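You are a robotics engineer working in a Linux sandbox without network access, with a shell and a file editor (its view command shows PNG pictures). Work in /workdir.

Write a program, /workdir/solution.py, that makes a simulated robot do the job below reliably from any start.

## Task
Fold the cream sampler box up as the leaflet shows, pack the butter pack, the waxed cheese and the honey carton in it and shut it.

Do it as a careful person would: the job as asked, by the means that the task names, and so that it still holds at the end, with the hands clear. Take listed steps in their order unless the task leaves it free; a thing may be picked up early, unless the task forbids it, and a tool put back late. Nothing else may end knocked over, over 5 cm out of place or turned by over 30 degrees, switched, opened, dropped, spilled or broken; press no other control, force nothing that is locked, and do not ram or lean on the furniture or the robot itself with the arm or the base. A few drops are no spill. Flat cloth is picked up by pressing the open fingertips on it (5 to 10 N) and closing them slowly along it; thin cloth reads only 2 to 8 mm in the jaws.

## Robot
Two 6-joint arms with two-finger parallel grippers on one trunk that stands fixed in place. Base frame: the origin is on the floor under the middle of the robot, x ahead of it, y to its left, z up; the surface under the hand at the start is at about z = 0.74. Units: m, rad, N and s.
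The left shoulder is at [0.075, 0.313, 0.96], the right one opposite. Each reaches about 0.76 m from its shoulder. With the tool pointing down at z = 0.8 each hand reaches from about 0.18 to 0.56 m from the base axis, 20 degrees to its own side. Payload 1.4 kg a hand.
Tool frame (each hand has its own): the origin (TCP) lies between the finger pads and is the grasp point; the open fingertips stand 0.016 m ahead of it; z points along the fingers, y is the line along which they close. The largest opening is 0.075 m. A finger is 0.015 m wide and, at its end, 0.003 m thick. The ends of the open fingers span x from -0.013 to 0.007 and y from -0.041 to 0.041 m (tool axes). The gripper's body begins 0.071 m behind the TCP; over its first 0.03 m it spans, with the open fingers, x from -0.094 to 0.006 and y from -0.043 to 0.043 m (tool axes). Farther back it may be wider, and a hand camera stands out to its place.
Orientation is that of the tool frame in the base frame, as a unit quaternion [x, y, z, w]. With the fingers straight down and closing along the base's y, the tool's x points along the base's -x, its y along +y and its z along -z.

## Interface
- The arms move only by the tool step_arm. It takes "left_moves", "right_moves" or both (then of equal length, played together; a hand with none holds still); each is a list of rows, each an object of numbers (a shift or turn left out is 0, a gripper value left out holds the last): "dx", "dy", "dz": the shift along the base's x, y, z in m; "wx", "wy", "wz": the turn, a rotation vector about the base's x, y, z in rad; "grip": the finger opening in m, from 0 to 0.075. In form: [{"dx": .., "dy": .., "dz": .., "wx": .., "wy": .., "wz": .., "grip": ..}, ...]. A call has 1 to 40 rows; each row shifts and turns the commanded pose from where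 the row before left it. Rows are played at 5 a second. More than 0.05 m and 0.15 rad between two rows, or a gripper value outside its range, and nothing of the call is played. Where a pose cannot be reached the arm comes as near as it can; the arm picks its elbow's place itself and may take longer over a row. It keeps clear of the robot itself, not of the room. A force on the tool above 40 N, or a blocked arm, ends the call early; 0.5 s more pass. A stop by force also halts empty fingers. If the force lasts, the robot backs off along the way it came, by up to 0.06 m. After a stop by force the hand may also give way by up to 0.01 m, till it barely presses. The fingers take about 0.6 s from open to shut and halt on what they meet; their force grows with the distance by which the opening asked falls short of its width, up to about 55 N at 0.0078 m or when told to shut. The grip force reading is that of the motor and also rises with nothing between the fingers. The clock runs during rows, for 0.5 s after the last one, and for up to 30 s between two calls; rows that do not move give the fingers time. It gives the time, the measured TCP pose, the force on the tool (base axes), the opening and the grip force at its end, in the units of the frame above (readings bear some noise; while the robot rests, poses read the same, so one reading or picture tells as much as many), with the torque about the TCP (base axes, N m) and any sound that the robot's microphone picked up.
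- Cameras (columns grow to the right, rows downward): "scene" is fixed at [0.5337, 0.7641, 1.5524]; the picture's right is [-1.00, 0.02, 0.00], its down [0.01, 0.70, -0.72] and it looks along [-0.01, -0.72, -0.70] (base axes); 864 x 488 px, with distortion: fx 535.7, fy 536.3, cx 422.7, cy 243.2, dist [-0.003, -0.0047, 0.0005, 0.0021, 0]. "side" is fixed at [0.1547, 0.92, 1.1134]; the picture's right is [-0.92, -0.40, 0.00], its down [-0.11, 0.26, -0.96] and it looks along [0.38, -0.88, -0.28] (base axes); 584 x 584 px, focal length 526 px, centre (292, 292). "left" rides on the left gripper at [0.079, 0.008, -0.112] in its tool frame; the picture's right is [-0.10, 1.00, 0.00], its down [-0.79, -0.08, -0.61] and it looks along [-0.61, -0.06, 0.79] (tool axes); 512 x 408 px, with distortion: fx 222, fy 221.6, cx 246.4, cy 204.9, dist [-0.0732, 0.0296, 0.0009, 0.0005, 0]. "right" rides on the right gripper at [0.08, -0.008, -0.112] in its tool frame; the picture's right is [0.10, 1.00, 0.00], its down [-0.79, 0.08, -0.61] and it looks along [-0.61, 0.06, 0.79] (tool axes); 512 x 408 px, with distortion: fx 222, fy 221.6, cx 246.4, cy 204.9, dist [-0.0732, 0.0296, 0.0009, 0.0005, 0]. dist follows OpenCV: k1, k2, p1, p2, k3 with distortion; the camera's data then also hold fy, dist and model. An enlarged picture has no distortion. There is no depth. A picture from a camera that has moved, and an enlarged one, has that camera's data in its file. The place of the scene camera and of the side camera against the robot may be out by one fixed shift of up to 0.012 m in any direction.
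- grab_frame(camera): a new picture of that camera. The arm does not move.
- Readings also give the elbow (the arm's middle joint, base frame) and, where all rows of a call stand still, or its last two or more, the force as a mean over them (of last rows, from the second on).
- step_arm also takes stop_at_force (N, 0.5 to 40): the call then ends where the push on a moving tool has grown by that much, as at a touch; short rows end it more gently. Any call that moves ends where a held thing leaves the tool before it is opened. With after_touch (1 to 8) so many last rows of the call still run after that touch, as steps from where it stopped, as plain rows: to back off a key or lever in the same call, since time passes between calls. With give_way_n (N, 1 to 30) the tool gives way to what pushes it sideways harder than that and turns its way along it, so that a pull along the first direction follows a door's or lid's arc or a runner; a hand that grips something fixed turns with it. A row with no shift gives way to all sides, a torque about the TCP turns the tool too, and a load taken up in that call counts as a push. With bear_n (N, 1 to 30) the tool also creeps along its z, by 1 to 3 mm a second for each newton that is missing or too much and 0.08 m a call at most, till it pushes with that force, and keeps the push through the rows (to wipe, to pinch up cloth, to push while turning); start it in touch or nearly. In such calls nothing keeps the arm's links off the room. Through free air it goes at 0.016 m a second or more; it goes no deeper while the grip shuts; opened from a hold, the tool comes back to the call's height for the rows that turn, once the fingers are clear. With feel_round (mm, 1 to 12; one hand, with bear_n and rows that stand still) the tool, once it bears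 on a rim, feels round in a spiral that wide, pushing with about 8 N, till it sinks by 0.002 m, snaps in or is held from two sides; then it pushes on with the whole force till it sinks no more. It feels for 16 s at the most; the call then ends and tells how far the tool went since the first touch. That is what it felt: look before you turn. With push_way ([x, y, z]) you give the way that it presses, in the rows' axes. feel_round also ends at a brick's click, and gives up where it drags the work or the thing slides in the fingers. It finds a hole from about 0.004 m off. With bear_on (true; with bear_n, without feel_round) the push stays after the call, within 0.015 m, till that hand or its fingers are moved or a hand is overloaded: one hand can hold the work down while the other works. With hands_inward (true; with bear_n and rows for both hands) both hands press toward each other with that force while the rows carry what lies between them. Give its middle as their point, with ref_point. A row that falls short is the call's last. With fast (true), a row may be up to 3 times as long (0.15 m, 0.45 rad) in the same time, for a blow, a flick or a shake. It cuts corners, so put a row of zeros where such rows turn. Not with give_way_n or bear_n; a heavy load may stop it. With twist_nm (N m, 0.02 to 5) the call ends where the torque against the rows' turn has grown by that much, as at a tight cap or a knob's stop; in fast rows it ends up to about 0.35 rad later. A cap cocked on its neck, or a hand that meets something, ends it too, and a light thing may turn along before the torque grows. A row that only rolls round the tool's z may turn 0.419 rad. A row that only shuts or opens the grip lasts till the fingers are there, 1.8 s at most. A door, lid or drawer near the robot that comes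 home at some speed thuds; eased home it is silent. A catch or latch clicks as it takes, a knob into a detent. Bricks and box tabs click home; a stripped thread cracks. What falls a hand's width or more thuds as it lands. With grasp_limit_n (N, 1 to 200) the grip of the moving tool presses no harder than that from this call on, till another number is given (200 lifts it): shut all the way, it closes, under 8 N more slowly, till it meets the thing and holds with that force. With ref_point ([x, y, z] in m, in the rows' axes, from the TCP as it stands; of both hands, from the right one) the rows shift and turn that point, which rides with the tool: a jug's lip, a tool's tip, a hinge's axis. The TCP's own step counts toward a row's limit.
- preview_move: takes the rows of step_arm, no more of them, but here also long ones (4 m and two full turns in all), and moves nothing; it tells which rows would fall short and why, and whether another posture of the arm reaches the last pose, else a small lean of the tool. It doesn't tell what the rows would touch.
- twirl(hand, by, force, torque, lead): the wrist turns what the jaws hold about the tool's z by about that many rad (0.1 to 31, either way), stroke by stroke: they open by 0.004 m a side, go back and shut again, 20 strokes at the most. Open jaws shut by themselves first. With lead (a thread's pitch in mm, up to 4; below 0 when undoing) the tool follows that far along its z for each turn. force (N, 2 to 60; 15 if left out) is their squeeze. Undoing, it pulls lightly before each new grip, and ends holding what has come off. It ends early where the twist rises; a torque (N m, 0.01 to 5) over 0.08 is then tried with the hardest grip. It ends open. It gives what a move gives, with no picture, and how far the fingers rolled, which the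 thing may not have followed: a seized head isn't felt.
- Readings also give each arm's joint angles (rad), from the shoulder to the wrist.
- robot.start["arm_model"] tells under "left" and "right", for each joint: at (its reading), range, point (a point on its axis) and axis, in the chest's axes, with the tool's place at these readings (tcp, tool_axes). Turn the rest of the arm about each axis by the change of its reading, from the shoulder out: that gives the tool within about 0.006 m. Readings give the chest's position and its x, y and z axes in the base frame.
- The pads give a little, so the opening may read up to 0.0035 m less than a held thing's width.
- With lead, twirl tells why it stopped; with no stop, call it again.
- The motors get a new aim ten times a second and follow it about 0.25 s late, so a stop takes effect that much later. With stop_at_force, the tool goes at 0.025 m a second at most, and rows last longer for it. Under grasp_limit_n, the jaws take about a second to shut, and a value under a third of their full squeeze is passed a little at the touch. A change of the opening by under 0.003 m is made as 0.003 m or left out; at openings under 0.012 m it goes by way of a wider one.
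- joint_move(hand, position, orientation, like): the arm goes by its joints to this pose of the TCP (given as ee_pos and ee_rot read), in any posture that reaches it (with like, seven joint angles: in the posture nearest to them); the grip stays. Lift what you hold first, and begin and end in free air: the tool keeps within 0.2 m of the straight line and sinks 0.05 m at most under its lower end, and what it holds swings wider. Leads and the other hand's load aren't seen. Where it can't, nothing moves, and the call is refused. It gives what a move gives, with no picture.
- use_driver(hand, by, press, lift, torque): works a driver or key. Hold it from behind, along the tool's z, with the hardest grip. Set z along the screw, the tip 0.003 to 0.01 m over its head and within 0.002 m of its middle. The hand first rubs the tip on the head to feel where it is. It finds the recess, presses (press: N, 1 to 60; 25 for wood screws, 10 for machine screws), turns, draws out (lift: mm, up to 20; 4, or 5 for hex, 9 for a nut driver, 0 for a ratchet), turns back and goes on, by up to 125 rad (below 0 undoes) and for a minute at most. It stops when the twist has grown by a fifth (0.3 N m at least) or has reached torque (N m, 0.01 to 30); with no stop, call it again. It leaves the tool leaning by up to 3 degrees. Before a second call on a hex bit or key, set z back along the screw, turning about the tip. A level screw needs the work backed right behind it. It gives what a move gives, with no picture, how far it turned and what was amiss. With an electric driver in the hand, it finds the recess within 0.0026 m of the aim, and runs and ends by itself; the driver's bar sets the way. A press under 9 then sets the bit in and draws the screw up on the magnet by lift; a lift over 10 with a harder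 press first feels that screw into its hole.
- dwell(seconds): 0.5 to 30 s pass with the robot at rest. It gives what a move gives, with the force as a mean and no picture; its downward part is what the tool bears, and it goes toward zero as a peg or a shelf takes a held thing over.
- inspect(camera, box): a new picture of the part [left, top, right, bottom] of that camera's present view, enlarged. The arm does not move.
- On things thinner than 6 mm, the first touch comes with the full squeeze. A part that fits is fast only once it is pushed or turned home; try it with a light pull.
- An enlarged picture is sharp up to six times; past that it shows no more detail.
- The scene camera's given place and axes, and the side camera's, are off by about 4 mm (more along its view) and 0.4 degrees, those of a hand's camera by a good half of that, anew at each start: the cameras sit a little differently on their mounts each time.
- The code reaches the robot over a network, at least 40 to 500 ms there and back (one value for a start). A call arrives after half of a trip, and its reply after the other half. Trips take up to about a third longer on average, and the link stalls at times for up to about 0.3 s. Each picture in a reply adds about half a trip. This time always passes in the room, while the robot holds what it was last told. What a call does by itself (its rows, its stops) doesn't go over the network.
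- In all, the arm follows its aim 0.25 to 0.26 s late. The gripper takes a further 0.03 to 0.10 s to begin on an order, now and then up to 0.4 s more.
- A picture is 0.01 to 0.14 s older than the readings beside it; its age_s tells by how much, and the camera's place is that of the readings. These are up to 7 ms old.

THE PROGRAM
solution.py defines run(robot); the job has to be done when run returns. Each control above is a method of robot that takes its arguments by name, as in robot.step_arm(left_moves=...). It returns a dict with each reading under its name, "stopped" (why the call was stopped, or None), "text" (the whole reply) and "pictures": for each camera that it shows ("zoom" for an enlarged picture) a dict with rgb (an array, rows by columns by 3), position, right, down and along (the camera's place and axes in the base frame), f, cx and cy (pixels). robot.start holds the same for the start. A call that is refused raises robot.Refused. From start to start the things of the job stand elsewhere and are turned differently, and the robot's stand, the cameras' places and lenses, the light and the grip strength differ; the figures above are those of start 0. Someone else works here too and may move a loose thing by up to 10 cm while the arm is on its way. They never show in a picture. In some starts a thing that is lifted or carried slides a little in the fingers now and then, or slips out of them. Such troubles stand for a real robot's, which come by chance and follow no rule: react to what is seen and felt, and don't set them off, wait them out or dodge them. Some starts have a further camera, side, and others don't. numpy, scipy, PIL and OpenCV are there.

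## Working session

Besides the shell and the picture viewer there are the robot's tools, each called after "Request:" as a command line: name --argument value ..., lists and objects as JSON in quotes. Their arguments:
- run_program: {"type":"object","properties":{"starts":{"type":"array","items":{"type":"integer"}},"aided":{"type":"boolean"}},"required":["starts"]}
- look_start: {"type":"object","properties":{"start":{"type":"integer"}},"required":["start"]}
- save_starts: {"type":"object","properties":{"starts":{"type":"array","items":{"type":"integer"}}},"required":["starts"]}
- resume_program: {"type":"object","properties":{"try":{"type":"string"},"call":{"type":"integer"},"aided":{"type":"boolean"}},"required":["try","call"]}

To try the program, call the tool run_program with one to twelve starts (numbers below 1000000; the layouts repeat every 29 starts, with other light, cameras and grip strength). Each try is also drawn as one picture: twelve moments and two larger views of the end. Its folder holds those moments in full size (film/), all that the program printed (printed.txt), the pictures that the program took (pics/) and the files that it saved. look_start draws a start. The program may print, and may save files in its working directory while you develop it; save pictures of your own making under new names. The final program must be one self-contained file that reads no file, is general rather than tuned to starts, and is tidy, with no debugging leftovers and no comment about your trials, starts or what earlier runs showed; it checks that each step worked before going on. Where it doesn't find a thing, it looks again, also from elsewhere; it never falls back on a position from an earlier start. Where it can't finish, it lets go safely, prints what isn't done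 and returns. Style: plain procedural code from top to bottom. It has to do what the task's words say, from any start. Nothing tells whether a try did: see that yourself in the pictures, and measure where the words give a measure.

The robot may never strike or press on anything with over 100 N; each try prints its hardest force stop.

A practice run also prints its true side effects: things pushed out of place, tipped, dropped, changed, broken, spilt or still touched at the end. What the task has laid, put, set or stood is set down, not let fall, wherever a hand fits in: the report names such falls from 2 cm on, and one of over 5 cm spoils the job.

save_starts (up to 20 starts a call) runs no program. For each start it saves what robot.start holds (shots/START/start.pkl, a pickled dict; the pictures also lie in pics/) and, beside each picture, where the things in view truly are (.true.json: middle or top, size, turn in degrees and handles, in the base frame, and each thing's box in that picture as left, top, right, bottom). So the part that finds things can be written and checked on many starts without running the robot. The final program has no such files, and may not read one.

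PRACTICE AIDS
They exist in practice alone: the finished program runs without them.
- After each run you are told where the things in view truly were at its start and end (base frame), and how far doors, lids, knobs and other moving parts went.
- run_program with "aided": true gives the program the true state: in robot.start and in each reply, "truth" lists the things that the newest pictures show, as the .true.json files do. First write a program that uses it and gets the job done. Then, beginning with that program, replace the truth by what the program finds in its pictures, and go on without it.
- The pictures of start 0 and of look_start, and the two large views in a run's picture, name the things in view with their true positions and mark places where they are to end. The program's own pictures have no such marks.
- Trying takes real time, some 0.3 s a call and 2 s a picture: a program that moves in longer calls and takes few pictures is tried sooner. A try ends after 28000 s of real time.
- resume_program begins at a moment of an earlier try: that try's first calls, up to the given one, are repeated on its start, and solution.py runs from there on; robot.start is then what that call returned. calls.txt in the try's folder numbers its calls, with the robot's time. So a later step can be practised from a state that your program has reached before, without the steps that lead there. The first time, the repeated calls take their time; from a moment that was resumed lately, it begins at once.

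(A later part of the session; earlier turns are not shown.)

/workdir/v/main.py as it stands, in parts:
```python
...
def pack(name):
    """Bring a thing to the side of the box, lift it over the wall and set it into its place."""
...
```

Request:
run_program --starts '[0,3,8,13,2,4]' --aided true

```text
start 0: the program ran to its end; ended at 1018 s after 550 calls; force stops 0; side effects: none; picture: runs/094_start0/film.png
truly, at the start (base frame, m): cream sampler box middle [0.39, 0.058, 0.741], turned -91.0 degrees; butter pack middle [0.53, 0.231, 0.756], turned 123.0 degrees; cream sampler box inside top [0.392, 0.058, 0.743], turned -91.0 degrees; waxed cheese middle [0.478, 0.353, 0.756], turned -108.0 degrees; honey carton middle [0.494, -0.32, 0.756], turned 81.0 degrees; cream sampler box right front ear middle [0.295, -0.067, 0.741], turned to -0.0 degrees (shut 90.0, open 0.0); cream sampler box right side middle [0.387, -0.069, 0.741], turned to 0.0 degrees (shut 90.0, open 0.0); cream sampler box front wall middle [0.298, 0.06, 0.741], turned to -0.0 degrees (shut 90.0, open 0.0); cream sampler box wall top middle [0.269, 0.061, 0.741], turned to -0.0 degrees (shut 90.0, open 0.0); cream sampler box right back ear middle [0.479, -0.07, 0.741], turned to 0.0 degrees (shut 90.0, open 0.0); cream sampler box inner wall middle [0.241, 0.061, 0.741], turned to -0.0 degrees (shut 90.0, open 0.0); cream sampler box back wall middle [0.482, 0.056, 0.741], turned to -0.0 degrees (shut 90.0, open 0.0); cream sampler box right lid wing middle [0.57, -0.061, 0.741], turned to 0.0 degrees (shut 90.0, open 0.0); cream sampler box left front ear middle [0.3, 0.187, 0.741], turned to -0.0 degrees (shut 90.0, open 0.0); cream sampler box left side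 middle [0.393, 0.185, 0.741], turned to 0.0 degrees (shut 90.0, open 0.0); cream sampler box lid middle [0.569, 0.055, 0.741], turned to -0.0 degrees (shut 90.0, open 0.0)
truly, at the end (base frame, m): cream sampler box middle [0.368, -0.057, 0.741], turned -3.0 degrees; butter pack middle [0.369, -0.048, 0.759], turned -94.0 degrees; cream sampler box inside top [0.368, -0.056, 0.743], turned -3.0 degrees; waxed cheese middle [0.311, -0.045, 0.759], turned -116.0 degrees; honey carton middle [0.425, -0.054, 0.759], turned -95.0 degrees; cream sampler box lid middle [0.369, -0.05, 0.791], turned to 94.1 degrees (shut 90.0, open 0.0); cream sampler box back wall middle [0.372, 0.01, 0.767], turned to 87.6 degrees (shut 90.0, open 0.0); cream sampler box left back ear middle [0.298, 0.01, 0.767], turned to 89.5 degrees (shut 90.0, open 0.0); cream sampler box right back ear middle [0.444, 0.003, 0.767], turned to 89.5 degrees (shut 90.0, open 0.0); cream sampler box left lid wing middle [0.273, -0.048, 0.772], turned to 92.5 degrees (shut 90.0, open 0.0); cream sampler box left side middle [0.267, -0.053, 0.767], turned to 89.6 degrees (shut 90.0, open 0.0); cream sampler box wall top middle [0.365, -0.121, 0.793], turned to 89.5 degrees (shut 90.0, open 0.0); cream sampler box right lid wing middle [0.465, -0.057, 0.772], turned to 91.6 degrees (shut 90.0, open 0.0); cream sampler box lid flap middle [0.366, -0.112, 0.768], turned to 85.6 degrees (shut 90.0, open 0.0); cream sampler box right side middle [0.47, -0.062, 0.767], turned to 89.6 degrees (shut 90.0, open 0.0); cream sampler box inner wall middle [0.366, -0.117, 0.767], turned to 89.7 degrees (shut 90.0, open 0.0)
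truly, parts that move: cream sampler box right front ear turns from 90 (shut) to 0 (open) degrees: -0 at the start, -21.1 to 149.5 on the way, 89.6 at the end; cream sampler box right side turns from 90 (shut) to 0 (open) degrees: 0 at the start, -0.1 to 143.7 on the way, 89.6 at the end; cream sampler box front wall turns from 90 (shut) to 0 (open) degrees: -0 at the start, -0.3 to 90.8 on the way, 89.4 at the end; cream sampler box wall top turns from 90 (shut) to 0 (open) degrees: -0 at the start, -0 to 109.4 on the way, 89.5 at the end; cream sampler box right back ear turns from 90 (shut) to 0 (open) degrees: 0 at the start, -21 to 172.1 on the way, 89.5 at the end; cream sampler box inner wall turns from 90 (shut) to 0 (open) degrees: -0 at the start, -1.2 to 110.2 on the way, 89.7 at the end; cream sampler box back wall turns from 90 (shut) to 0 (open) degrees: -0 at the start, -7.6 to 90.6 on the way, 87.6 at the end; cream sampler box right lid wing turns from 90 (shut) to 0 (open) degrees: 0 at the start, 0 to 163.7 on the way, 91.6 at the end

start 3: the program ran to its end; ended at 1251 s after 592 calls; force stops 0; side effects: none; picture: runs/094_start3/film.png
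truly, at the start (base frame, m): cream sampler box middle [0.43, 0.021, 0.741], turned -103.0 degrees; butter pack middle [0.471, 0.286, 0.756], turned 50.0 degrees; cream sampler box inside top [0.432, 0.02, 0.743], turned -103.0 degrees; waxed cheese middle [0.361, 0.31, 0.756], turned -93.0 degrees; honey carton middle [0.292, -0.176, 0.756], turned 109.0 degrees; cream sampler box right front ear middle [0.311, -0.082, 0.741], turned to -0.0 degrees (shut 90.0, open 0.0); cream sampler box left front ear middle [0.369, 0.165, 0.741], turned to -0.0 degrees (shut 90.0, open 0.0); cream sampler box inner wall middle [0.284, 0.055, 0.741], turned to -0.0 degrees (shut 90.0, open 0.0); cream sampler box wall top middle [0.312, 0.048, 0.741], turned to -0.0 degrees (shut 90.0, open 0.0); cream sampler box front wall middle [0.34, 0.042, 0.741], turned to -0.0 degrees (shut 90.0, open 0.0); cream sampler box right side middle [0.401, -0.103, 0.741], turned to 0.0 degrees (shut 90.0, open 0.0); cream sampler box left side middle [0.459, 0.145, 0.741], turned to 0.0 degrees (shut 90.0, open 0.0); cream sampler box right back ear middle [0.491, -0.124, 0.741], turned to 0.0 degrees (shut 90.0, open 0.0); cream sampler box left back ear middle [0.548, 0.124, 0.741], turned to 0.0 degrees (shut 90.0, open 0.0); cream sampler box back wall middle [0.52, 0.0, 0.741], turned to -0.0 degrees (shut 90.0, open 0.0); cream sampler box right lid wing middle [0.581, -0.134, 0.741], turned to 0.0 degrees (shut 90.0, open 0.0)
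truly, at the end (base frame, m): cream sampler box middle [0.371, -0.043, 0.741], turned -2.0 degrees; butter pack middle [0.369, -0.036, 0.759], turned 88.0 degrees; cream sampler box inside top [0.371, -0.041, 0.743], turned -2.0 degrees; waxed cheese middle [0.312, -0.036, 0.759], turned -93.0 degrees; honey carton middle [0.429, -0.037, 0.759], turned -92.0 degrees; cream sampler box lid middle [0.371, -0.036, 0.792], turned to 92.9 degrees (shut 90.0, open 0.0); cream sampler box back wall middle [0.373, 0.025, 0.767], turned to 87.8 degrees (shut 90.0, open 0.0); cream sampler box left back ear middle [0.3, 0.021, 0.767], turned to 91.7 degrees (shut 90.0, open 0.0); cream sampler box right back ear middle [0.446, 0.017, 0.767], turned to 91.8 degrees (shut 90.0, open 0.0); cream sampler box left lid wing middle [0.277, -0.036, 0.773], turned to 96.9 degrees (shut 90.0, open 0.0); cream sampler box left side middle [0.27, -0.04, 0.767], turned to 89.7 degrees (shut 90.0, open 0.0); cream sampler box wall top middle [0.37, -0.106, 0.793], turned to 86.9 degrees (shut 90.0, open 0.0); cream sampler box right lid wing middle [0.465, -0.041, 0.773], turned to 98.6 degrees (shut 90.0, open 0.0); cream sampler box lid flap middle [0.37, -0.098, 0.77], turned to 86.9 degrees (shut 90.0, open 0.0); cream sampler box right side middle [0.473, -0.046, 0.767], turned to 89.7 degrees (shut 90.0, open 0.0); cream sampler box inner wall middle [0.37, -0.103, 0.768], turned to 92.3 degrees (shut 90.0, open 0.0)
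truly, parts that move: cream sampler box right front ear turns from 90 (shut) to 0 (open) degrees: -0 at the start, -21.9 to 149.9 on the way, 89.6 at the end; cream sampler box left front ear turns from 90 (shut) to 0 (open) degrees: -0 at the start, -25.8 to 148.3 on the way, 89.6 at the end; cream sampler box inner wall turns from 90 (shut) to 0 (open) degrees: -0 at the start, -0.7 to 111.6 on the way, 92.3 at the end; cream sampler box wall top turns from 90 (shut) to 0 (open) degrees: -0 at the start, -0 to 100.9 on the way, 86.9 at the end; cream sampler box front wall turns from 90 (shut) to 0 (open) degrees: -0 at the start, -0.1 to 91.5 on the way, 89.4 at the end; cream sampler box right side turns from 90 (shut) to 0 (open) degrees: 0 at the start, 0 to 144 on the way, 89.7 at the end; cream sampler box left side turns from 90 (shut) to 0 (open) degrees: 0 at the start, 0 to 145.4 on the way, 89.7 at the end; cream sampler box right back ear turns from 90 (shut) to 0 (open) degrees: 0 at the start, -21.9 to 172 on the way, 91.8 at the end

start 8: the program ran to its end; ended at 866 s after 442 calls; force stops 0; side effects: none; picture: runs/094_start8/film.png
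truly, at the start (base frame, m): cream sampler box middle [0.524, -0.144, 0.741], turned 155.0 degrees; butter pack middle [0.513, 0.126, 0.756], turned -111.0 degrees; cream sampler box inside top [0.524, -0.146, 0.743], turned 155.0 degrees; waxed cheese middle [0.416, 0.193, 0.756], turned 99.0 degrees; honey carton middle [0.545, -0.493, 0.756], turned -52.0 degrees; cream sampler box right lid wing middle [0.342, -0.26, 0.741], turned to 0.0 degrees (shut 90.0, open 0.0); cream sampler box right back ear middle [0.37, -0.173, 0.741], turned to 0.0 degrees (shut 90.0, open 0.0); cream sampler box lid middle [0.448, -0.306, 0.741], turned to -0.0 degrees (shut 90.0, open 0.0); cream sampler box lid flap middle [0.414, -0.381, 0.741], turned to 0.0 degrees (shut 90.0, open 0.0); cream sampler box back wall middle [0.485, -0.228, 0.741], turned to -0.0 degrees (shut 90.0, open 0.0); cream sampler box right front ear middle [0.448, -0.006, 0.741], turned to -0.0 degrees (shut 90.0, open 0.0); cream sampler box right side middle [0.409, -0.09, 0.741], turned to 0.0 degrees (shut 90.0, open 0.0); cream sampler box left lid wing middle [0.552, -0.358, 0.741], turned to 0.0 degrees (shut 90.0, open 0.0); cream sampler box left back ear middle [0.601, -0.281, 0.741], turned to 0.0 degrees (shut 90.0, open 0.0); cream sampler box front wall middle [0.563, -0.06, 0.741], turned to -0.0 degrees (shut 90.0, open 0.0); cream sampler box left side middle [0.64, -0.198, 0.741], turned to 0.0 degrees (shut 90.0, open 0.0)
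truly, at the end (base frame, m): cream sampler box middle [0.348, -0.072, 0.742], turned -4.0 degrees; butter pack middle [0.525, 0.421, 0.756], turned 179.0 degrees; cream sampler box inside top [0.348, -0.07, 0.743], turned -4.0 degrees; waxed cheese middle [0.417, 0.421, 0.756], turned 99.0 degrees; honey carton middle [0.298, 0.156, 0.759], turned -79.0 degrees; cream sampler box wall top middle [0.344, -0.136, 0.794], turned to 69.9 degrees (shut 90.0, open 0.0); cream sampler box lid flap middle [0.364, 0.189, 0.742], turned to 0.1 degrees (shut 90.0, open 0.0); cream sampler box front wall middle [0.344, -0.139, 0.767], turned to 89.7 degrees (shut 90.0, open 0.0); cream sampler box left front ear middle [0.271, -0.131, 0.768], turned to 89.6 degrees (shut 90.0, open 0.0); cream sampler box inner wall middle [0.344, -0.131, 0.77], turned to 107.9 degrees (shut 90.0, open 0.0); cream sampler box right front ear middle [0.417, -0.14, 0.768], turned to 89.6 degrees (shut 90.0, open 0.0); cream sampler box left lid wing middle [0.244, 0.117, 0.742], turned to 0.2 degrees (shut 90.0, open 0.0); cream sampler box lid middle [0.359, 0.107, 0.741], turned to 0.3 degrees (shut 90.0, open 0.0); cream sampler box left side middle [0.246, -0.066, 0.767], turned to 88.3 degrees (shut 90.0, open 0.0); cream sampler box right side middle [0.45, -0.079, 0.767], turned to 88.3 degrees (shut 90.0, open 0.0); cream sampler box right lid wing middle [0.475, 0.102, 0.742], turned to 0.1 degrees (shut 90.0, open 0.0)
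truly, parts that move: cream sampler box right lid wing turns from 90 (shut) to 0 (open) degrees: 0 at the start, 0 to 0.2 on the way, 0.1 at the end; cream sampler box right back ear turns from 90 (shut) to 0 (open) degrees: 0 at the start, -17.1 to 172.1 on the way, 94.4 at the end; cream sampler box lid turns from 90 (shut) to 0 (open) degrees: -0 at the start, -0.1 to 7.7 on the way, 0.3 at the end; cream sampler box lid flap turns from 90 (shut) to 0 (open) degrees: 0 at the start, 0 to 0.2 on the way, 0.1 at the end; cream sampler box back wall turns from 90 (shut) to 0 (open) degrees: -0 at the start, -10.6 to 0.4 on the way, -0.4 at the end; cream sampler box right front ear turns from 90 (shut) to 0 (open) degrees: -0 at the start, -17.2 to 149.3 on the way, 89.6 at the end; cream sampler box right side turns from 90 (shut) to 0 (open) degrees: 0 at the start, -0.1 to 142.3 on the way, 88.3 at the end; cream sampler box left lid wing turns from 90 (shut) to 0 (open) degrees: 0 at the start, 0 to 0.3 on the way, 0.2 at the end

start 13: the program ran to its end; ended at 964 s after 530 calls; force stops 0; side effects: none; picture: runs/094_start13/film.png
truly, at the start (base frame, m): cream sampler box middle [0.301, -0.158, 0.741], turned -94.0 degrees; butter pack middle [0.534, 0.074, 0.756], turned -47.0 degrees; cream sampler box inside top [0.303, -0.158, 0.743], turned -94.0 degrees; waxed cheese middle [0.312, 0.082, 0.756], turned -156.0 degrees; honey carton middle [0.526, -0.356, 0.756], turned 168.0 degrees; cream sampler box left side middle [0.309, -0.031, 0.741], turned to 0.0 degrees (shut 90.0, open 0.0); cream sampler box left front ear middle [0.217, -0.025, 0.741], turned to -0.0 degrees (shut 90.0, open 0.0); cream sampler box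 right side middle [0.293, -0.285, 0.741], turned to 0.0 degrees (shut 90.0, open 0.0); cream sampler box right back ear middle [0.385, -0.291, 0.741], turned to 0.0 degrees (shut 90.0, open 0.0); cream sampler box back wall middle [0.393, -0.164, 0.741], turned to -0.0 degrees (shut 90.0, open 0.0); cream sampler box right front ear middle [0.201, -0.279, 0.741], turned to -0.0 degrees (shut 90.0, open 0.0); cream sampler box left back ear middle [0.401, -0.037, 0.741], turned to 0.0 degrees (shut 90.0, open 0.0); cream sampler box front wall middle [0.209, -0.152, 0.741], turned to -0.0 degrees (shut 90.0, open 0.0); cream sampler box wall top middle [0.18, -0.15, 0.741], turned to -0.0 degrees (shut 90.0, open 0.0); cream sampler box right lid wing middle [0.476, -0.285, 0.741], turned to 0.0 degrees (shut 90.0, open 0.0); cream sampler box lid middle [0.48, -0.17, 0.741], turned to -0.0 degrees (shut 90.0, open 0.0)
truly, at the end (base frame, m): cream sampler box middle [0.328, -0.013, 0.741], turned -90.0 degrees; butter pack middle [0.334, -0.011, 0.759], turned 0.0 degrees; cream sampler box inside top [0.33, -0.013, 0.743], turned -90.0 degrees; waxed cheese middle [0.332, 0.043, 0.759], turned 116.0 degrees; honey carton middle [0.526, -0.356, 0.756], turned 168.0 degrees; cream sampler box right side middle [0.328, -0.115, 0.767], turned to 90.3 degrees (shut 90.0, open 0.0); cream sampler box left side middle [0.328, 0.088, 0.767], turned to 89.6 degrees (shut 90.0, open 0.0); cream sampler box right front ear middle [0.265, -0.085, 0.767], turned to 89.6 degrees (shut 90.0, open 0.0); cream sampler box right back ear middle [0.389, -0.086, 0.767], turned to 94.2 degrees (shut 90.0, open 0.0); cream sampler box left front ear middle [0.265, 0.059, 0.767],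 turned to 89.6 degrees (shut 90.0, open 0.0); cream sampler box left back ear middle [0.39, 0.06, 0.767], turned to 94.2 degrees (shut 90.0, open 0.0); cream sampler box right lid wing middle [0.501, -0.109, 0.791], turned to 94.9 degrees (shut 90.0, open 0.0); cream sampler box wall top middle [0.265, -0.013, 0.792], turned to 92.7 degrees (shut 90.0, open 0.0); cream sampler box left lid wing middle [0.501, 0.082, 0.791], turned to 92.7 degrees (shut 90.0, open 0.0); cream sampler box inner wall middle [0.269, -0.013, 0.767], turned to 86.5 degrees (shut 90.0, open 0.0); cream sampler box front wall middle [0.261, -0.013, 0.767], turned to 89.5 degrees (shut 90.0, open 0.0)
truly, parts that move: cream sampler box left side turns from 90 (shut) to 0 (open) degrees: 0 at the start, -0.1 to 143.6 on the way, 89.6 at the end; cream sampler box left front ear turns from 90 (shut) to 0 (open) degrees: -0 at the start, -20.8 to 148.6 on the way, 89.6 at the end; cream sampler box right side turns from 90 (shut) to 0 (open) degrees: 0 at the start, -0.1 to 145.7 on the way, 90.3 at the end; cream sampler box right back ear turns from 90 (shut) to 0 (open) degrees: 0 at the start, -26.5 to 172.1 on the way, 94.2 at the end; cream sampler box back wall turns from 90 (shut) to 0 (open) degrees: -0 at the start, -5.4 to 18.1 on the way, 15.8 at the end; cream sampler box right front ear turns from 90 (shut) to 0 (open) degrees: -0 at the start, -26.5 to 149.6 on the way, 89.6 at the end; cream sampler box left back ear turns from 90 (shut) to 0 (open) degrees: 0 at the start, -20.8 to 172 on the way, 94.2 at the end; cream sampler box front wall turns from 90 (shut) to 0 (open) degrees: -0 at the start, -0.1 to 91.4 on the way, 89.5 at the end

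start 2: the program ran to its end; ended at 1191 s after 651 calls; force stops 0; side effects: none; picture: runs/094_start2/film.png
truly, at the start (base frame, m): cream sampler box middle [0.454, -0.069, 0.741], turned 81.0 degrees; butter pack middle [0.504, 0.144, 0.756], turned 128.0 degrees; cream sampler box inside top [0.453, -0.068, 0.743], turned 81.0 degrees; waxed cheese middle [0.377, 0.123, 0.756], turned 137.0 degrees; honey carton middle [0.466, -0.427, 0.756], turned -83.0 degrees; cream sampler box right lid wing middle [0.292, 0.074, 0.741], turned to 0.0 degrees (shut 90.0, open 0.0); cream sampler box left back ear middle [0.344, -0.18, 0.741], turned to 0.0 degrees (shut 90.0, open 0.0); cream sampler box right back ear middle [0.383, 0.071, 0.741], turned to 0.0 degrees (shut 90.0, open 0.0); cream sampler box left lid wing middle [0.257, -0.156, 0.741], turned to 0.0 degrees (shut 90.0, open 0.0); cream sampler box left side middle [0.435, -0.194, 0.741], turned to 0.0 degrees (shut 90.0, open 0.0); cream sampler box lid middle [0.277, -0.041, 0.741], turned to -0.0 degrees (shut 90.0, open 0.0); cream sampler box right side middle [0.474, 0.057, 0.741], turned to 0.0 degrees (shut 90.0, open 0.0); cream sampler box back wall middle [0.363, -0.055, 0.741], turned to -0.0 degrees (shut 90.0, open 0.0); cream sampler box lid flap middle [0.196, -0.029, 0.741], turned to -0.0 degrees (shut 90.0, open 0.0); cream sampler box left front ear middle [0.526, -0.208, 0.741], turned to -0.0 degrees (shut 90.0, open 0.0); cream sampler box right front ear middle [0.565, 0.043, 0.741], turned to -0.0 degrees (shut 90.0, open 0.0)
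truly, at the end (base frame, m): cream sampler box middle [0.378, -0.046, 0.741], turned -2.0 degrees; butter pack middle [0.374, -0.041, 0.759], turned -92.0 degrees; cream sampler box inside top [0.378, -0.045, 0.743], turned -2.0 degrees; waxed cheese middle [0.316, -0.038, 0.759], turned 147.0 degrees; honey carton middle [0.437, -0.044, 0.759], turned 87.0 degrees; cream sampler box lid middle [0.378, -0.039, 0.792], turned to 93.2 degrees (shut 90.0, open 0.0); cream sampler box back wall middle [0.381, 0.021, 0.767], turned to 87.7 degrees (shut 90.0, open 0.0); cream sampler box left back ear middle [0.307, 0.02, 0.767], turned to 90.7 degrees (shut 90.0, open 0.0); cream sampler box right back ear middle [0.453, 0.013, 0.767], turned to 91.0 degrees (shut 90.0, open 0.0); cream sampler box left lid wing middle [0.281, -0.038, 0.773], turned to 89.6 degrees (shut 90.0, open 0.0); cream sampler box left side middle [0.276, -0.042, 0.767], turned to 89.4 degrees (shut 90.0, open 0.0); cream sampler box wall top middle [0.375, -0.11, 0.793], turned to 89.5 degrees (shut 90.0, open 0.0); cream sampler box right lid wing middle [0.474, -0.046, 0.773], turned to 94.1 degrees (shut 90.0, open 0.0); cream sampler box lid flap middle [0.376, -0.102, 0.769], turned to 86.6 degrees (shut 90.0, open 0.0); cream sampler box right side middle [0.479, -0.05, 0.767], turned to 90.1 degrees (shut 90.0, open 0.0); cream sampler box inner wall middle [0.376, -0.106, 0.768], turned to 89.7 degrees (shut 90.0, open 0.0)
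truly, parts that move: cream sampler box right lid wing turns from 90 (shut) to 0 (open) degrees: 0 at the start, 0 to 167.8 on the way, 94.1 at the end; cream sampler box left back ear turns from 90 (shut) to 0 (open) degrees: 0 at the start, -11.5 to 172.1 on the way, 90.7 at the end; cream sampler box right back ear turns from 90 (shut) to 0 (open) degrees: 0 at the start, -18.7 to 172.1 on the way, 91 at the end; cream sampler box left lid wing turns from 90 (shut) to 0 (open) degrees: 0 at the start, 0 to 158.7 on the way, 89.6 at the end; cream sampler box left side turns from 90 (shut) to 0 (open) degrees: 0 at the start, -0.1 to 140.2 on the way, 89.4 at the end; cream sampler box lid turns from 90 (shut) to 0 (open) degrees: -0 at the start, -0.3 to 93.2 on the way, 93.2 at the end; cream sampler box right side turns from 90 (shut) to 0 (open) degrees: 0 at the start, 0 to 142.8 on the way, 90.1 at the end; cream sampler box back wall turns from 90 (shut) to 0 (open) degrees: -0 at the start, -5.1 to 90.6 on the way, 87.7 at the end

start 4: the program ran to its end; ended at 1040 s after 570 calls; force stops 0; side effects: none; picture: runs/094_start4/film.png
truly, at the start (base frame, m): cream sampler box middle [0.401, -0.104, 0.741], turned -111.0 degrees; butter pack middle [0.487, 0.113, 0.756], turned 99.0 degrees; cream sampler box inside top [0.403, -0.105, 0.743], turned -111.0 degrees; waxed cheese middle [0.259, 0.169, 0.756], turned 39.0 degrees; honey carton middle [0.351, -0.388, 0.756], turned -80.0 degrees; cream sampler box left front ear middle [0.36, 0.048, 0.741], turned to -0.0 degrees (shut 90.0, open 0.0); cream sampler box right side middle [0.355, -0.223, 0.741], turned to 0.0 degrees (shut 90.0, open 0.0); cream sampler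 box right front ear middle [0.269, -0.189, 0.741], turned to -0.0 degrees (shut 90.0, open 0.0); cream sampler box left side middle [0.447, 0.015, 0.741], turned to 0.0 degrees (shut 90.0, open 0.0); cream sampler box wall top middle [0.288, -0.06, 0.741], turned to -0.0 degrees (shut 90.0, open 0.0); cream sampler box inner wall middle [0.261, -0.05, 0.741], turned to -0.0 degrees (shut 90.0, open 0.0); cream sampler box front wall middle [0.315, -0.071, 0.741], turned to -0.0 degrees (shut 90.0, open 0.0); cream sampler box right back ear middle [0.441, -0.256, 0.741], turned to 0.0 degrees (shut 90.0, open 0.0); cream sampler box left back ear middle [0.532, -0.019, 0.741], turned to 0.0 degrees (shut 90.0, open 0.0); cream sampler box back wall middle [0.487, -0.137, 0.741], turned to -0.0 degrees (shut 90.0, open 0.0); cream sampler box right lid wing middle [0.529, -0.278, 0.741], turned to 0.0 degrees (shut 90.0, open 0.0)
truly, at the end (base frame, m): cream sampler box middle [0.362, -0.045, 0.741], turned -1.0 degrees; butter pack middle [0.358, -0.039, 0.759], turned -91.0 degrees; cream sampler box inside top [0.362, -0.044, 0.743], turned -1.0 degrees; waxed cheese middle [0.302, -0.04, 0.759], turned 34.0 degrees; honey carton middle [0.421, -0.041, 0.759], turned 89.0 degrees; cream sampler box lid middle [0.362, -0.038, 0.791], turned to 93.6 degrees (shut 90.0, open 0.0); cream sampler box back wall middle [0.363, 0.022, 0.767], turned to 87.6 degrees (shut 90.0, open 0.0); cream sampler box left back ear middle [0.289, 0.019, 0.767], turned to 89.5 degrees (shut 90.0, open 0.0); cream sampler box right back ear middle [0.436, 0.017, 0.767], turned to 89.4 degrees (shut 90.0, open 0.0); cream sampler box left lid wing middle [0.266, -0.039, 0.772],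 turned to 94.0 degrees (shut 90.0, open 0.0); cream sampler box left side middle [0.26, -0.044, 0.767], turned to 89.5 degrees (shut 90.0, open 0.0); cream sampler box wall top middle [0.361, -0.109, 0.793], turned to 87.3 degrees (shut 90.0, open 0.0); cream sampler box right lid wing middle [0.458, -0.042, 0.772], turned to 91.5 degrees (shut 90.0, open 0.0); cream sampler box lid flap middle [0.361, -0.101, 0.769], turned to 86.1 degrees (shut 90.0, open 0.0); cream sampler box right side middle [0.463, -0.047, 0.767], turned to 89.6 degrees (shut 90.0, open 0.0); cream sampler box inner wall middle [0.361, -0.105, 0.768], turned to 91.8 degrees (shut 90.0, open 0.0)
truly, parts that move: cream sampler box left front ear turns from 90 (shut) to 0 (open) degrees: -0 at the start, -18.1 to 148.7 on the way, 89.6 at the end; cream sampler box right side turns from 90 (shut) to 0 (open) degrees: 0 at the start, 0 to 144.8 on the way, 89.6 at the end; cream sampler box right front ear turns from 90 (shut) to 0 (open) degrees: -0 at the start, -24.2 to 149.7 on the way, 89.6 at the end; cream sampler box left side turns from 90 (shut) to 0 (open) degrees: 0 at the start, 0 to 142.6 on the way, 89.5 at the end; cream sampler box wall top turns from 90 (shut) to 0 (open) degrees: -0 at the start, -0 to 99.5 on the way, 87.3 at the end; cream sampler box inner wall turns from 90 (shut) to 0 (open) degrees: -0 at the start, -1 to 110 on the way, 91.8 at the end; cream sampler box front wall turns from 90 (shut) to 0 (open) degrees: -0 at the start, -0.1 to 91.9 on the way, 89.4 at the end; cream sampler box right back ear turns from 90 (shut) to 0 (open) degrees: 0 at the start, -24.2 to 172 on the way, 89.4 at the end
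```

```bash
cd /workdir; cat > v/sum.py <<'E'
"""short summary of a run: troubles and the last step line of each start"""
import sys,glob,re
runs=sorted(glob.glob('/workdir/runs/*')); n=sys.argv[1] if len(sys.argv)>1 else runs[-1].split('/')[-1][:3]
for r in [r for r in runs if r.split('/')[-1].startswith(n)]:
    L=open(r+'/log.txt').read().splitlines(); print('#',r.split('/')[-1])
    for l in L:
        if re.search(r'!!|FAIL|REFUSED|Error| \* ',l) and 'click' not in l and not l.startswith('=='): print(re.sub(r'\(the readings.*|; the commanded.*','',l)[:150])
    print([l for l in L if l.startswith('==')][-1])
E
python v/sum.py
```

```text
# 094_start0
== 21 shutting the box ok n=550 t=1018 cpu=1 [368. -57.  87.] Rfe=90 Rs=90 fw=89 wt=90 Rbe=90 iw=90 bw=88 Rw=92 Lfe=90 Ls=90 lid=94 Lbe=90 Lw=92 fl=86  but[ 9.  -0.5 19. ] wax[ 9.  57.5 19. ] hon[  6.  -56.8  19. ]
# 094_start13
  61 * fetch:845 stopped stopped in row 7 (left hand): the held thing left the tool
  61 !! clear_table: stopped in row 7 (left hand): the held thing left the tool
  263 !! fold_front_ear: the ear is not in the fingers
  502 !! pack: the right hand cannot reach there
  510 !! pack: the right hand cannot reach there
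  518 !! pack: the right hand cannot reach there
  526 !! pack: the right hand cannot reach there
== 19 packing the honey carton FAILED n=530 t=964 cpu=1 [328. -13.   0.] Ls=90 Lfe=90 Rs=90 Rbe=94 bw=16 Rfe=90 Lbe=94 fw=90 wt=93 Rw=95 iw=86 fl=59 Lw=93  but[ 6.  2. 19.] wax[ 4. 56. 19.] hon[ 198. -343.   16.]
# 094_start2
  9 blank FAIL left 0.24363636363636362 67
  336 !! fold_front: the wall top stands at 5 degrees
  399 !! fold_front: the inner wall does not go down
== 21 shutting the box ok n=651 t=1191 cpu=1 [378. -46.  88.] Rw=94 Lbe=91 Rbe=91 Lw=90 Ls=89 lid=93 Rs=90 bw=88 fl=87 Lfe=90 Rfe=90 fw=89 wt=90 iw=90  but[ 4.9  4.2 19. ] wax[ 5.8 62.2 19. ] hon[  4.1 -58.9  19. ]
# 094_start3
  255 !! fold_front_ear: the ear is not in the fingers
  270 !! fold_front_ear: the ear is not in the fingers
  285 !! fold_front_ear: the ear is not in the fingers
== 21 shutting the box ok n=592 t=1250 cpu=1 [371. -43.  88.] Rfe=90 Lfe=90 iw=92 wt=87 fw=89 Rs=90 Ls=90 Rbe=92 Lbe=92 bw=88 Rw=99 lid=93 Lw=97 fl=87  but[ 6.9  2.2 19. ] wax[ 4.9 59.2 19. ] hon[  8.  -57.8  19. ]
# 094_start4
  55 !! clear_table: the butter pack is not in the fingers
== 21 shutting the box ok n=570 t=1040 cpu=1 [362. -45.  89.] Lfe=90 Rs=90 Rfe=90 Ls=90 wt=87 iw=92 fw=89 Rbe=89 Lbe=90 bw=88 Rw=92 lid=94 fl=86 Lw=94  but[ 5.9  4.1 19. ] wax[ 4.  60.1 19. ] hon[  5.  -58.9  19. ]
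# 094_start8
  35 !! survey: the pictures of the flat box do not agree
== 11 the front wall FAILED n=442 t=866 cpu=2 [348. -72.  86.] Rbe=94 Rfe=90 Rs=88 Lbe=94 fw=90 Ls=88 wt=70 iw=108 Lfe=90 
```

```bash
cd /workdir
cp v/main.py v/snap/main_094.py; cat runs/094_start8/log.txt | cut -c1-170; cat runs/094_start8/printed.txt | tail -5; grep -n "hon\[" runs/094_start8/trace.txt | cut -c1-170
```

```text
  35 cal [1.  7.2 1.6 1.6 2.3 1.7 3.6 3.8] gauge [5.8 2.4 0.8]
  35 !! survey: the pictures of the flat box do not agree
  69 cal [1.5 0.9 2.2 1.4 2.5 1.7 2.1 1.5] gauge [5.4 2.7 0.4]
  near 288.0 far 798.0
  76 butter [514.3 127.2  71.6] err [-4.1 -1.5] 3
  76 waxed  [416.2 191.    0.3] err [-5.2 -4.7] 6
  76 honey  [ 551.6 -485.9   33.7] err [1.2 4.4] -4
== 0 finding the box and the things ok n=76 t=114 cpu=5 [ 524. -144.  245.]  
  82 honey  [ 632.1 -518.8   39.2] err [ 4.8 -3.5] -1
  91 waxed  [421.5 188.6  -0.4] err [ 0.1 -7.2] 6
  99 butter [521.1 122.4  69.4] err [ 2.7 -6.4] 0
== 1 making room ok n=104 t=176 cpu=1 [ 524. -146.  245.]  
  107 box l ok 1.00/300 [ 530.4 -146.9  245.3] err [ 1.  -3.6 -0. ] 
  116 box l ok 1.00/234 [446.2  42.8 243.8] err [ 0.8 -5.9  0.4] 
  125 box l ok 1.00/244 [426.1  68.6 282.1] err [ 0.7 -6.1 -0.3] 
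  134 box l ok 1.00/209 [361.8  44.1 328.2] err [ 0.4 -6.6 -0.2] 
  143 box l ok 0.99/176 [340.9   9.6 356.5] err [ 1.5 -7.2  0.2] 
== 2 laying the box square ok n=143 t=261 cpu=2 [334.  14.  -4.]  
  169 cal [3.  1.3 1.7 2.5 2.4 1.8 2.5 2.  1.5 2.1 2.5 3.1 3.  2.9 2.9 2.1] gauge [9.1 0.6 0.5]
== 3 measuring the box ok n=169 t=308 cpu=2 [334.  14.  -4.]  
  172 box l ok 1.00/175 [342.4  13.1 356.3] err [-0.7 -1.6 -0.2] Rs=1/-0
  183 box l ok 0.99/177 [342.6  17.5 355.6] err [-1.5 -2.1 -0.8] Rs=22/20
  209 box r ok 0.92/171 [343.2  20.5 355.8] err [-0.9  0.9  0.3] Rs=87/85
== 4 the right side ok n=209 t=398 cpu=1 [335.  19.  -5.] Rbe=-6 Rfe=-6 Rs=85 
  212 box r ok 0.93/173 [342.7  20.7 355.9] err [-1.4  1.1  0.5] Ls=1/0
  223 box r ok 0.92/166 [344.   16.9 356.6] err [-1.1  1.3  0.1] Ls=24/20
  249 box l ok 0.87/138 [343.9  14.7 356.5] err [-1.2 -1.  -0. ] Ls=89/86 Lfe=0/-9 Lbe=1/-9
== 5 the left side ok n=249 t=486 cpu=1 [336.  15.  -4.] Rbe=-6 Rfe=-6 Rs=84 Lbe=-9 Ls=86 Lfe=-9 
  252 box l ok 0.88/141 [343.1  13.8 356.5] err [-2.  -1.8 -0. ] Lfe=0/-9 Lbe=0/-9 Rbe=-6/-6
  268 box r ok 0.93/152 [342.5  14.7 357.1] err [-1.7  0.1  0.6] Lfe=0/-9 Lbe=0/-9 Rbe=100/95
== 6 the right back ear ok n=268 t=528 cpu=1 [335.  14.  -4.] Rbe=95 Rfe=-6 Rs=74 Lbe=-9 Ls=86 Lfe=-9 
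  271 box r ok 0.96/162 [342.6  15.2 356.9] err [-1.5  0.5  0.4] Lfe=0/-9 Lbe=-9/-9
  287 box l ok 0.98/166 [342.8  14.3 356. ] err [-2.3 -1.4 -0.5] Lfe=0/-9 Lbe=98/95
== 7 the left back ear ok n=287 t=570 cpu=1 [336.  15.  -4.] Rbe=95 Rfe=-6 Rs=74 Lbe=95 Ls=74 Lfe=-9 
  291 box r ok 0.98/175 [343.6  16.3 356.4] err [-1.6  0.6 -0.1] Lfe=0/-9
  298 box r ok 0.97/191 [360.5 -52.1 448.8] err [-0.6  1.3  0.4] Lfe=0/-9
== 8 turning the box ok n=298 t=594 cpu=0 [352. -54.  88.] Rbe=95 Rfe=-6 Rs=85 Lbe=95 Ls=74 Lfe=-9 
  302 box l ok 0.98/214 [359.5 -55.2 448.5] err [-1.6 -1.8  0. ] Lfe=0/-9
  314 box r ok 0.97/191 [360.6 -54.1 448.2] err [ 0.5 -0.7 -0.2] Lfe=79/80
== 9 the left front ear ok n=314 t=629 cpu=1 [351. -54.  88.] Rbe=95 Rfe=-6 Rs=85 Lbe=95 Ls=83 Lfe=80 
  318 box l ok 1.00/223 [358.  -55.6 448.1] err [-2.1 -2.3 -0.3] Rfe=-5/-6
  330 box r ok 0.99/191 [359.6 -52.5 448.3] err [-0.5  0.9 -0.2] Rfe=84/80
== 10 the right front ear ok n=330 t=665 cpu=1 [351. -54.  88.] Rbe=95 Rfe=80 Rs=85 Lbe=95 Ls=83 Lfe=80 
  333 box r ok 0.98/202 [358.1 -55.2 448.4] err [-2.  -1.8 -0.1] fw=-1/1
  337 box l ok 1.00/212 [358.8 -55.1 448. ] err [-1.3 -1.8 -0.4] wt=7/0
  348 box l ok 0.99/209 [358.9 -45.5 447.7] err [-2.2 -1.1 -0.7] wt=20/12
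  401 box r ok 0.98/130 [357.4 -44.6 447.9] err [-3.7  0.8 -0.5] fw=89/90 iw=90/109 Ls=77/88 Lfe=79/90 Rfe=81/90
  404 !! fold_front: the tabs have not clicked home
  412 box r ok 0.99/133 [357.4 -43.9 448.2] err [-3.7  1.5 -0.3] fw=90/90 wt=89/70 iw=89/109
  415 !! fold_front: the tabs have not clicked home
  423 box r ok 0.96/130 [357.8 -44.8 448.2] err [-3.3  0.5 -0.3] fw=90/90 wt=89/70 iw=89/108
  426 !! fold_front: the tabs have not clicked home
  434 box r ok 0.98/131 [357.4 -44.  448.1] err [-3.7  1.4 -0.4] fw=89/90 wt=89/70 iw=89/108
  437 !! fold_front: the tabs have not clicked home
== 11 the front wall FAILED n=442 t=866 cpu=2 [348. -72.  86.] Rbe=94 Rfe=90 Rs=88 Lbe=94 fw=90 Ls=88 wt=70 iw=108 Lfe=90 
1:1 let_go:330 L[-176.5   34.6  193.2] e[-0.1  0.   0. ] F[-0.7 -0.4  0. ] w74.9 but[ 513  126   16 -111    0] wax[416 193  16  99   0] hon[ 545 -493   16  -52    0] box 
54:78 hover_over:824 R[301.3 167.5  78.6] e[ 2.7 -3.7 -8.6] F[-0.3  1.8  1.5] w74.9 hon[ 612 -515   16  -50    0] box [0. 0.] 0 
55:80 hover_over:823 R[300.1 248.6  73.4] e[-2.   2.4 -3.4] F[-0.   3.9  0.7] w74.9 hon[ 622 -518   16  -50    0] box [0. 0.] 0 
59:85 fetch:845 R[224.8  48.9  16.2] e[ 0.  -0.1  5.8] F[ 1.  -7.8 -0.5] w59.3 hon[ 468 -371   24   89    1] box [0. 0.] 0 
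60:86 park:874 R[224.2  51.1  12.3] e[ 0.6 -2.3 -2.3] F[0.3 0.9 2.8] w59.3 hon[ 470 -372   19   90    1] box [0. 0.] 0 
82:111 drag_blank:933 L[-237.6 -309.8   -3.2] e[ 7.4 -1.2  6.2] F[0.1 3.1 1.5] w0.0 R[ 60.4 -89.5  33.1] e[ 12.6 -26.2 -30.1] F[ 3.7  5.8 19.7] w0.0 hon[ 386 -180   19   
83:112 drag_blank:934 L[-228.4 -312.6   51.7] e[-1.8  1.6  1.3] F[-0.1 -1.  -1.3] w0.0 R[  75.2 -118.9   49. ] e[-2.2  3.2  4. ] F[-0.2  0.9 -0.9] w0.0 hon[ 379 -178   19
90:120 drag_blank:933 L[ -31.8 -172.1   -0.6] e[-4.3 13.6  3.6] F[-0.9  2.6  2.7] w0.0 R[148.3 109.    1.4] e[ 8.3 -2.9  1.6] F[ 2.9 -1.6  4.1] w0.0 hon[ 529 -134   19  1
98:129 drag_blank:933 L[-102.6 -106.3   -0.6] e[ 5.3 14.9  3.6] F[0.6 1.9 1.8] w0.0 R[219.2   9.5   1.7] e[  0.9 -10.5   1.3] F[ 0.4 -4.6  3.4] w0.0 hon[580 -18  19 163  
106:138 drag_blank:933 L[-67.3  64.4   0.1] e[10.8  4.8  2.9] F[3.2 1.8 1.6] w0.0 R[171.  -99.7   1.4] e[-9.5 -6.   1.6] F[-2.3 -2.   4.6] w0.0 hon[ 564   62   19 -168   
241:295 carry_box:962 R[ -40.2 -101.7   85.2] e[ 2.2 -1.3  2.8] F[ 0.2  0.3 -1.7] w36.0 hon[296 173  19 -77   0] box [-3.4 -1.1] -2 Rs=85
279:340 prise_up:1008 R[-165.9   31.6   -1.6] e[-3.6 -1.6  1.6] F[-1.4  0.5  0.7] w74.9 hon[297 179  19 -78   0] box [ 7.8 -1. ] 0 
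363:436 click_tabs:1202 R[-72.7  10.5   4.9] e[ 17.2 -10.5  50.6] F[ 1.4 -0.8  2.7] w0.0 hon[298 156  19 -79   0] box [-27.4  -0.6] -2 
```

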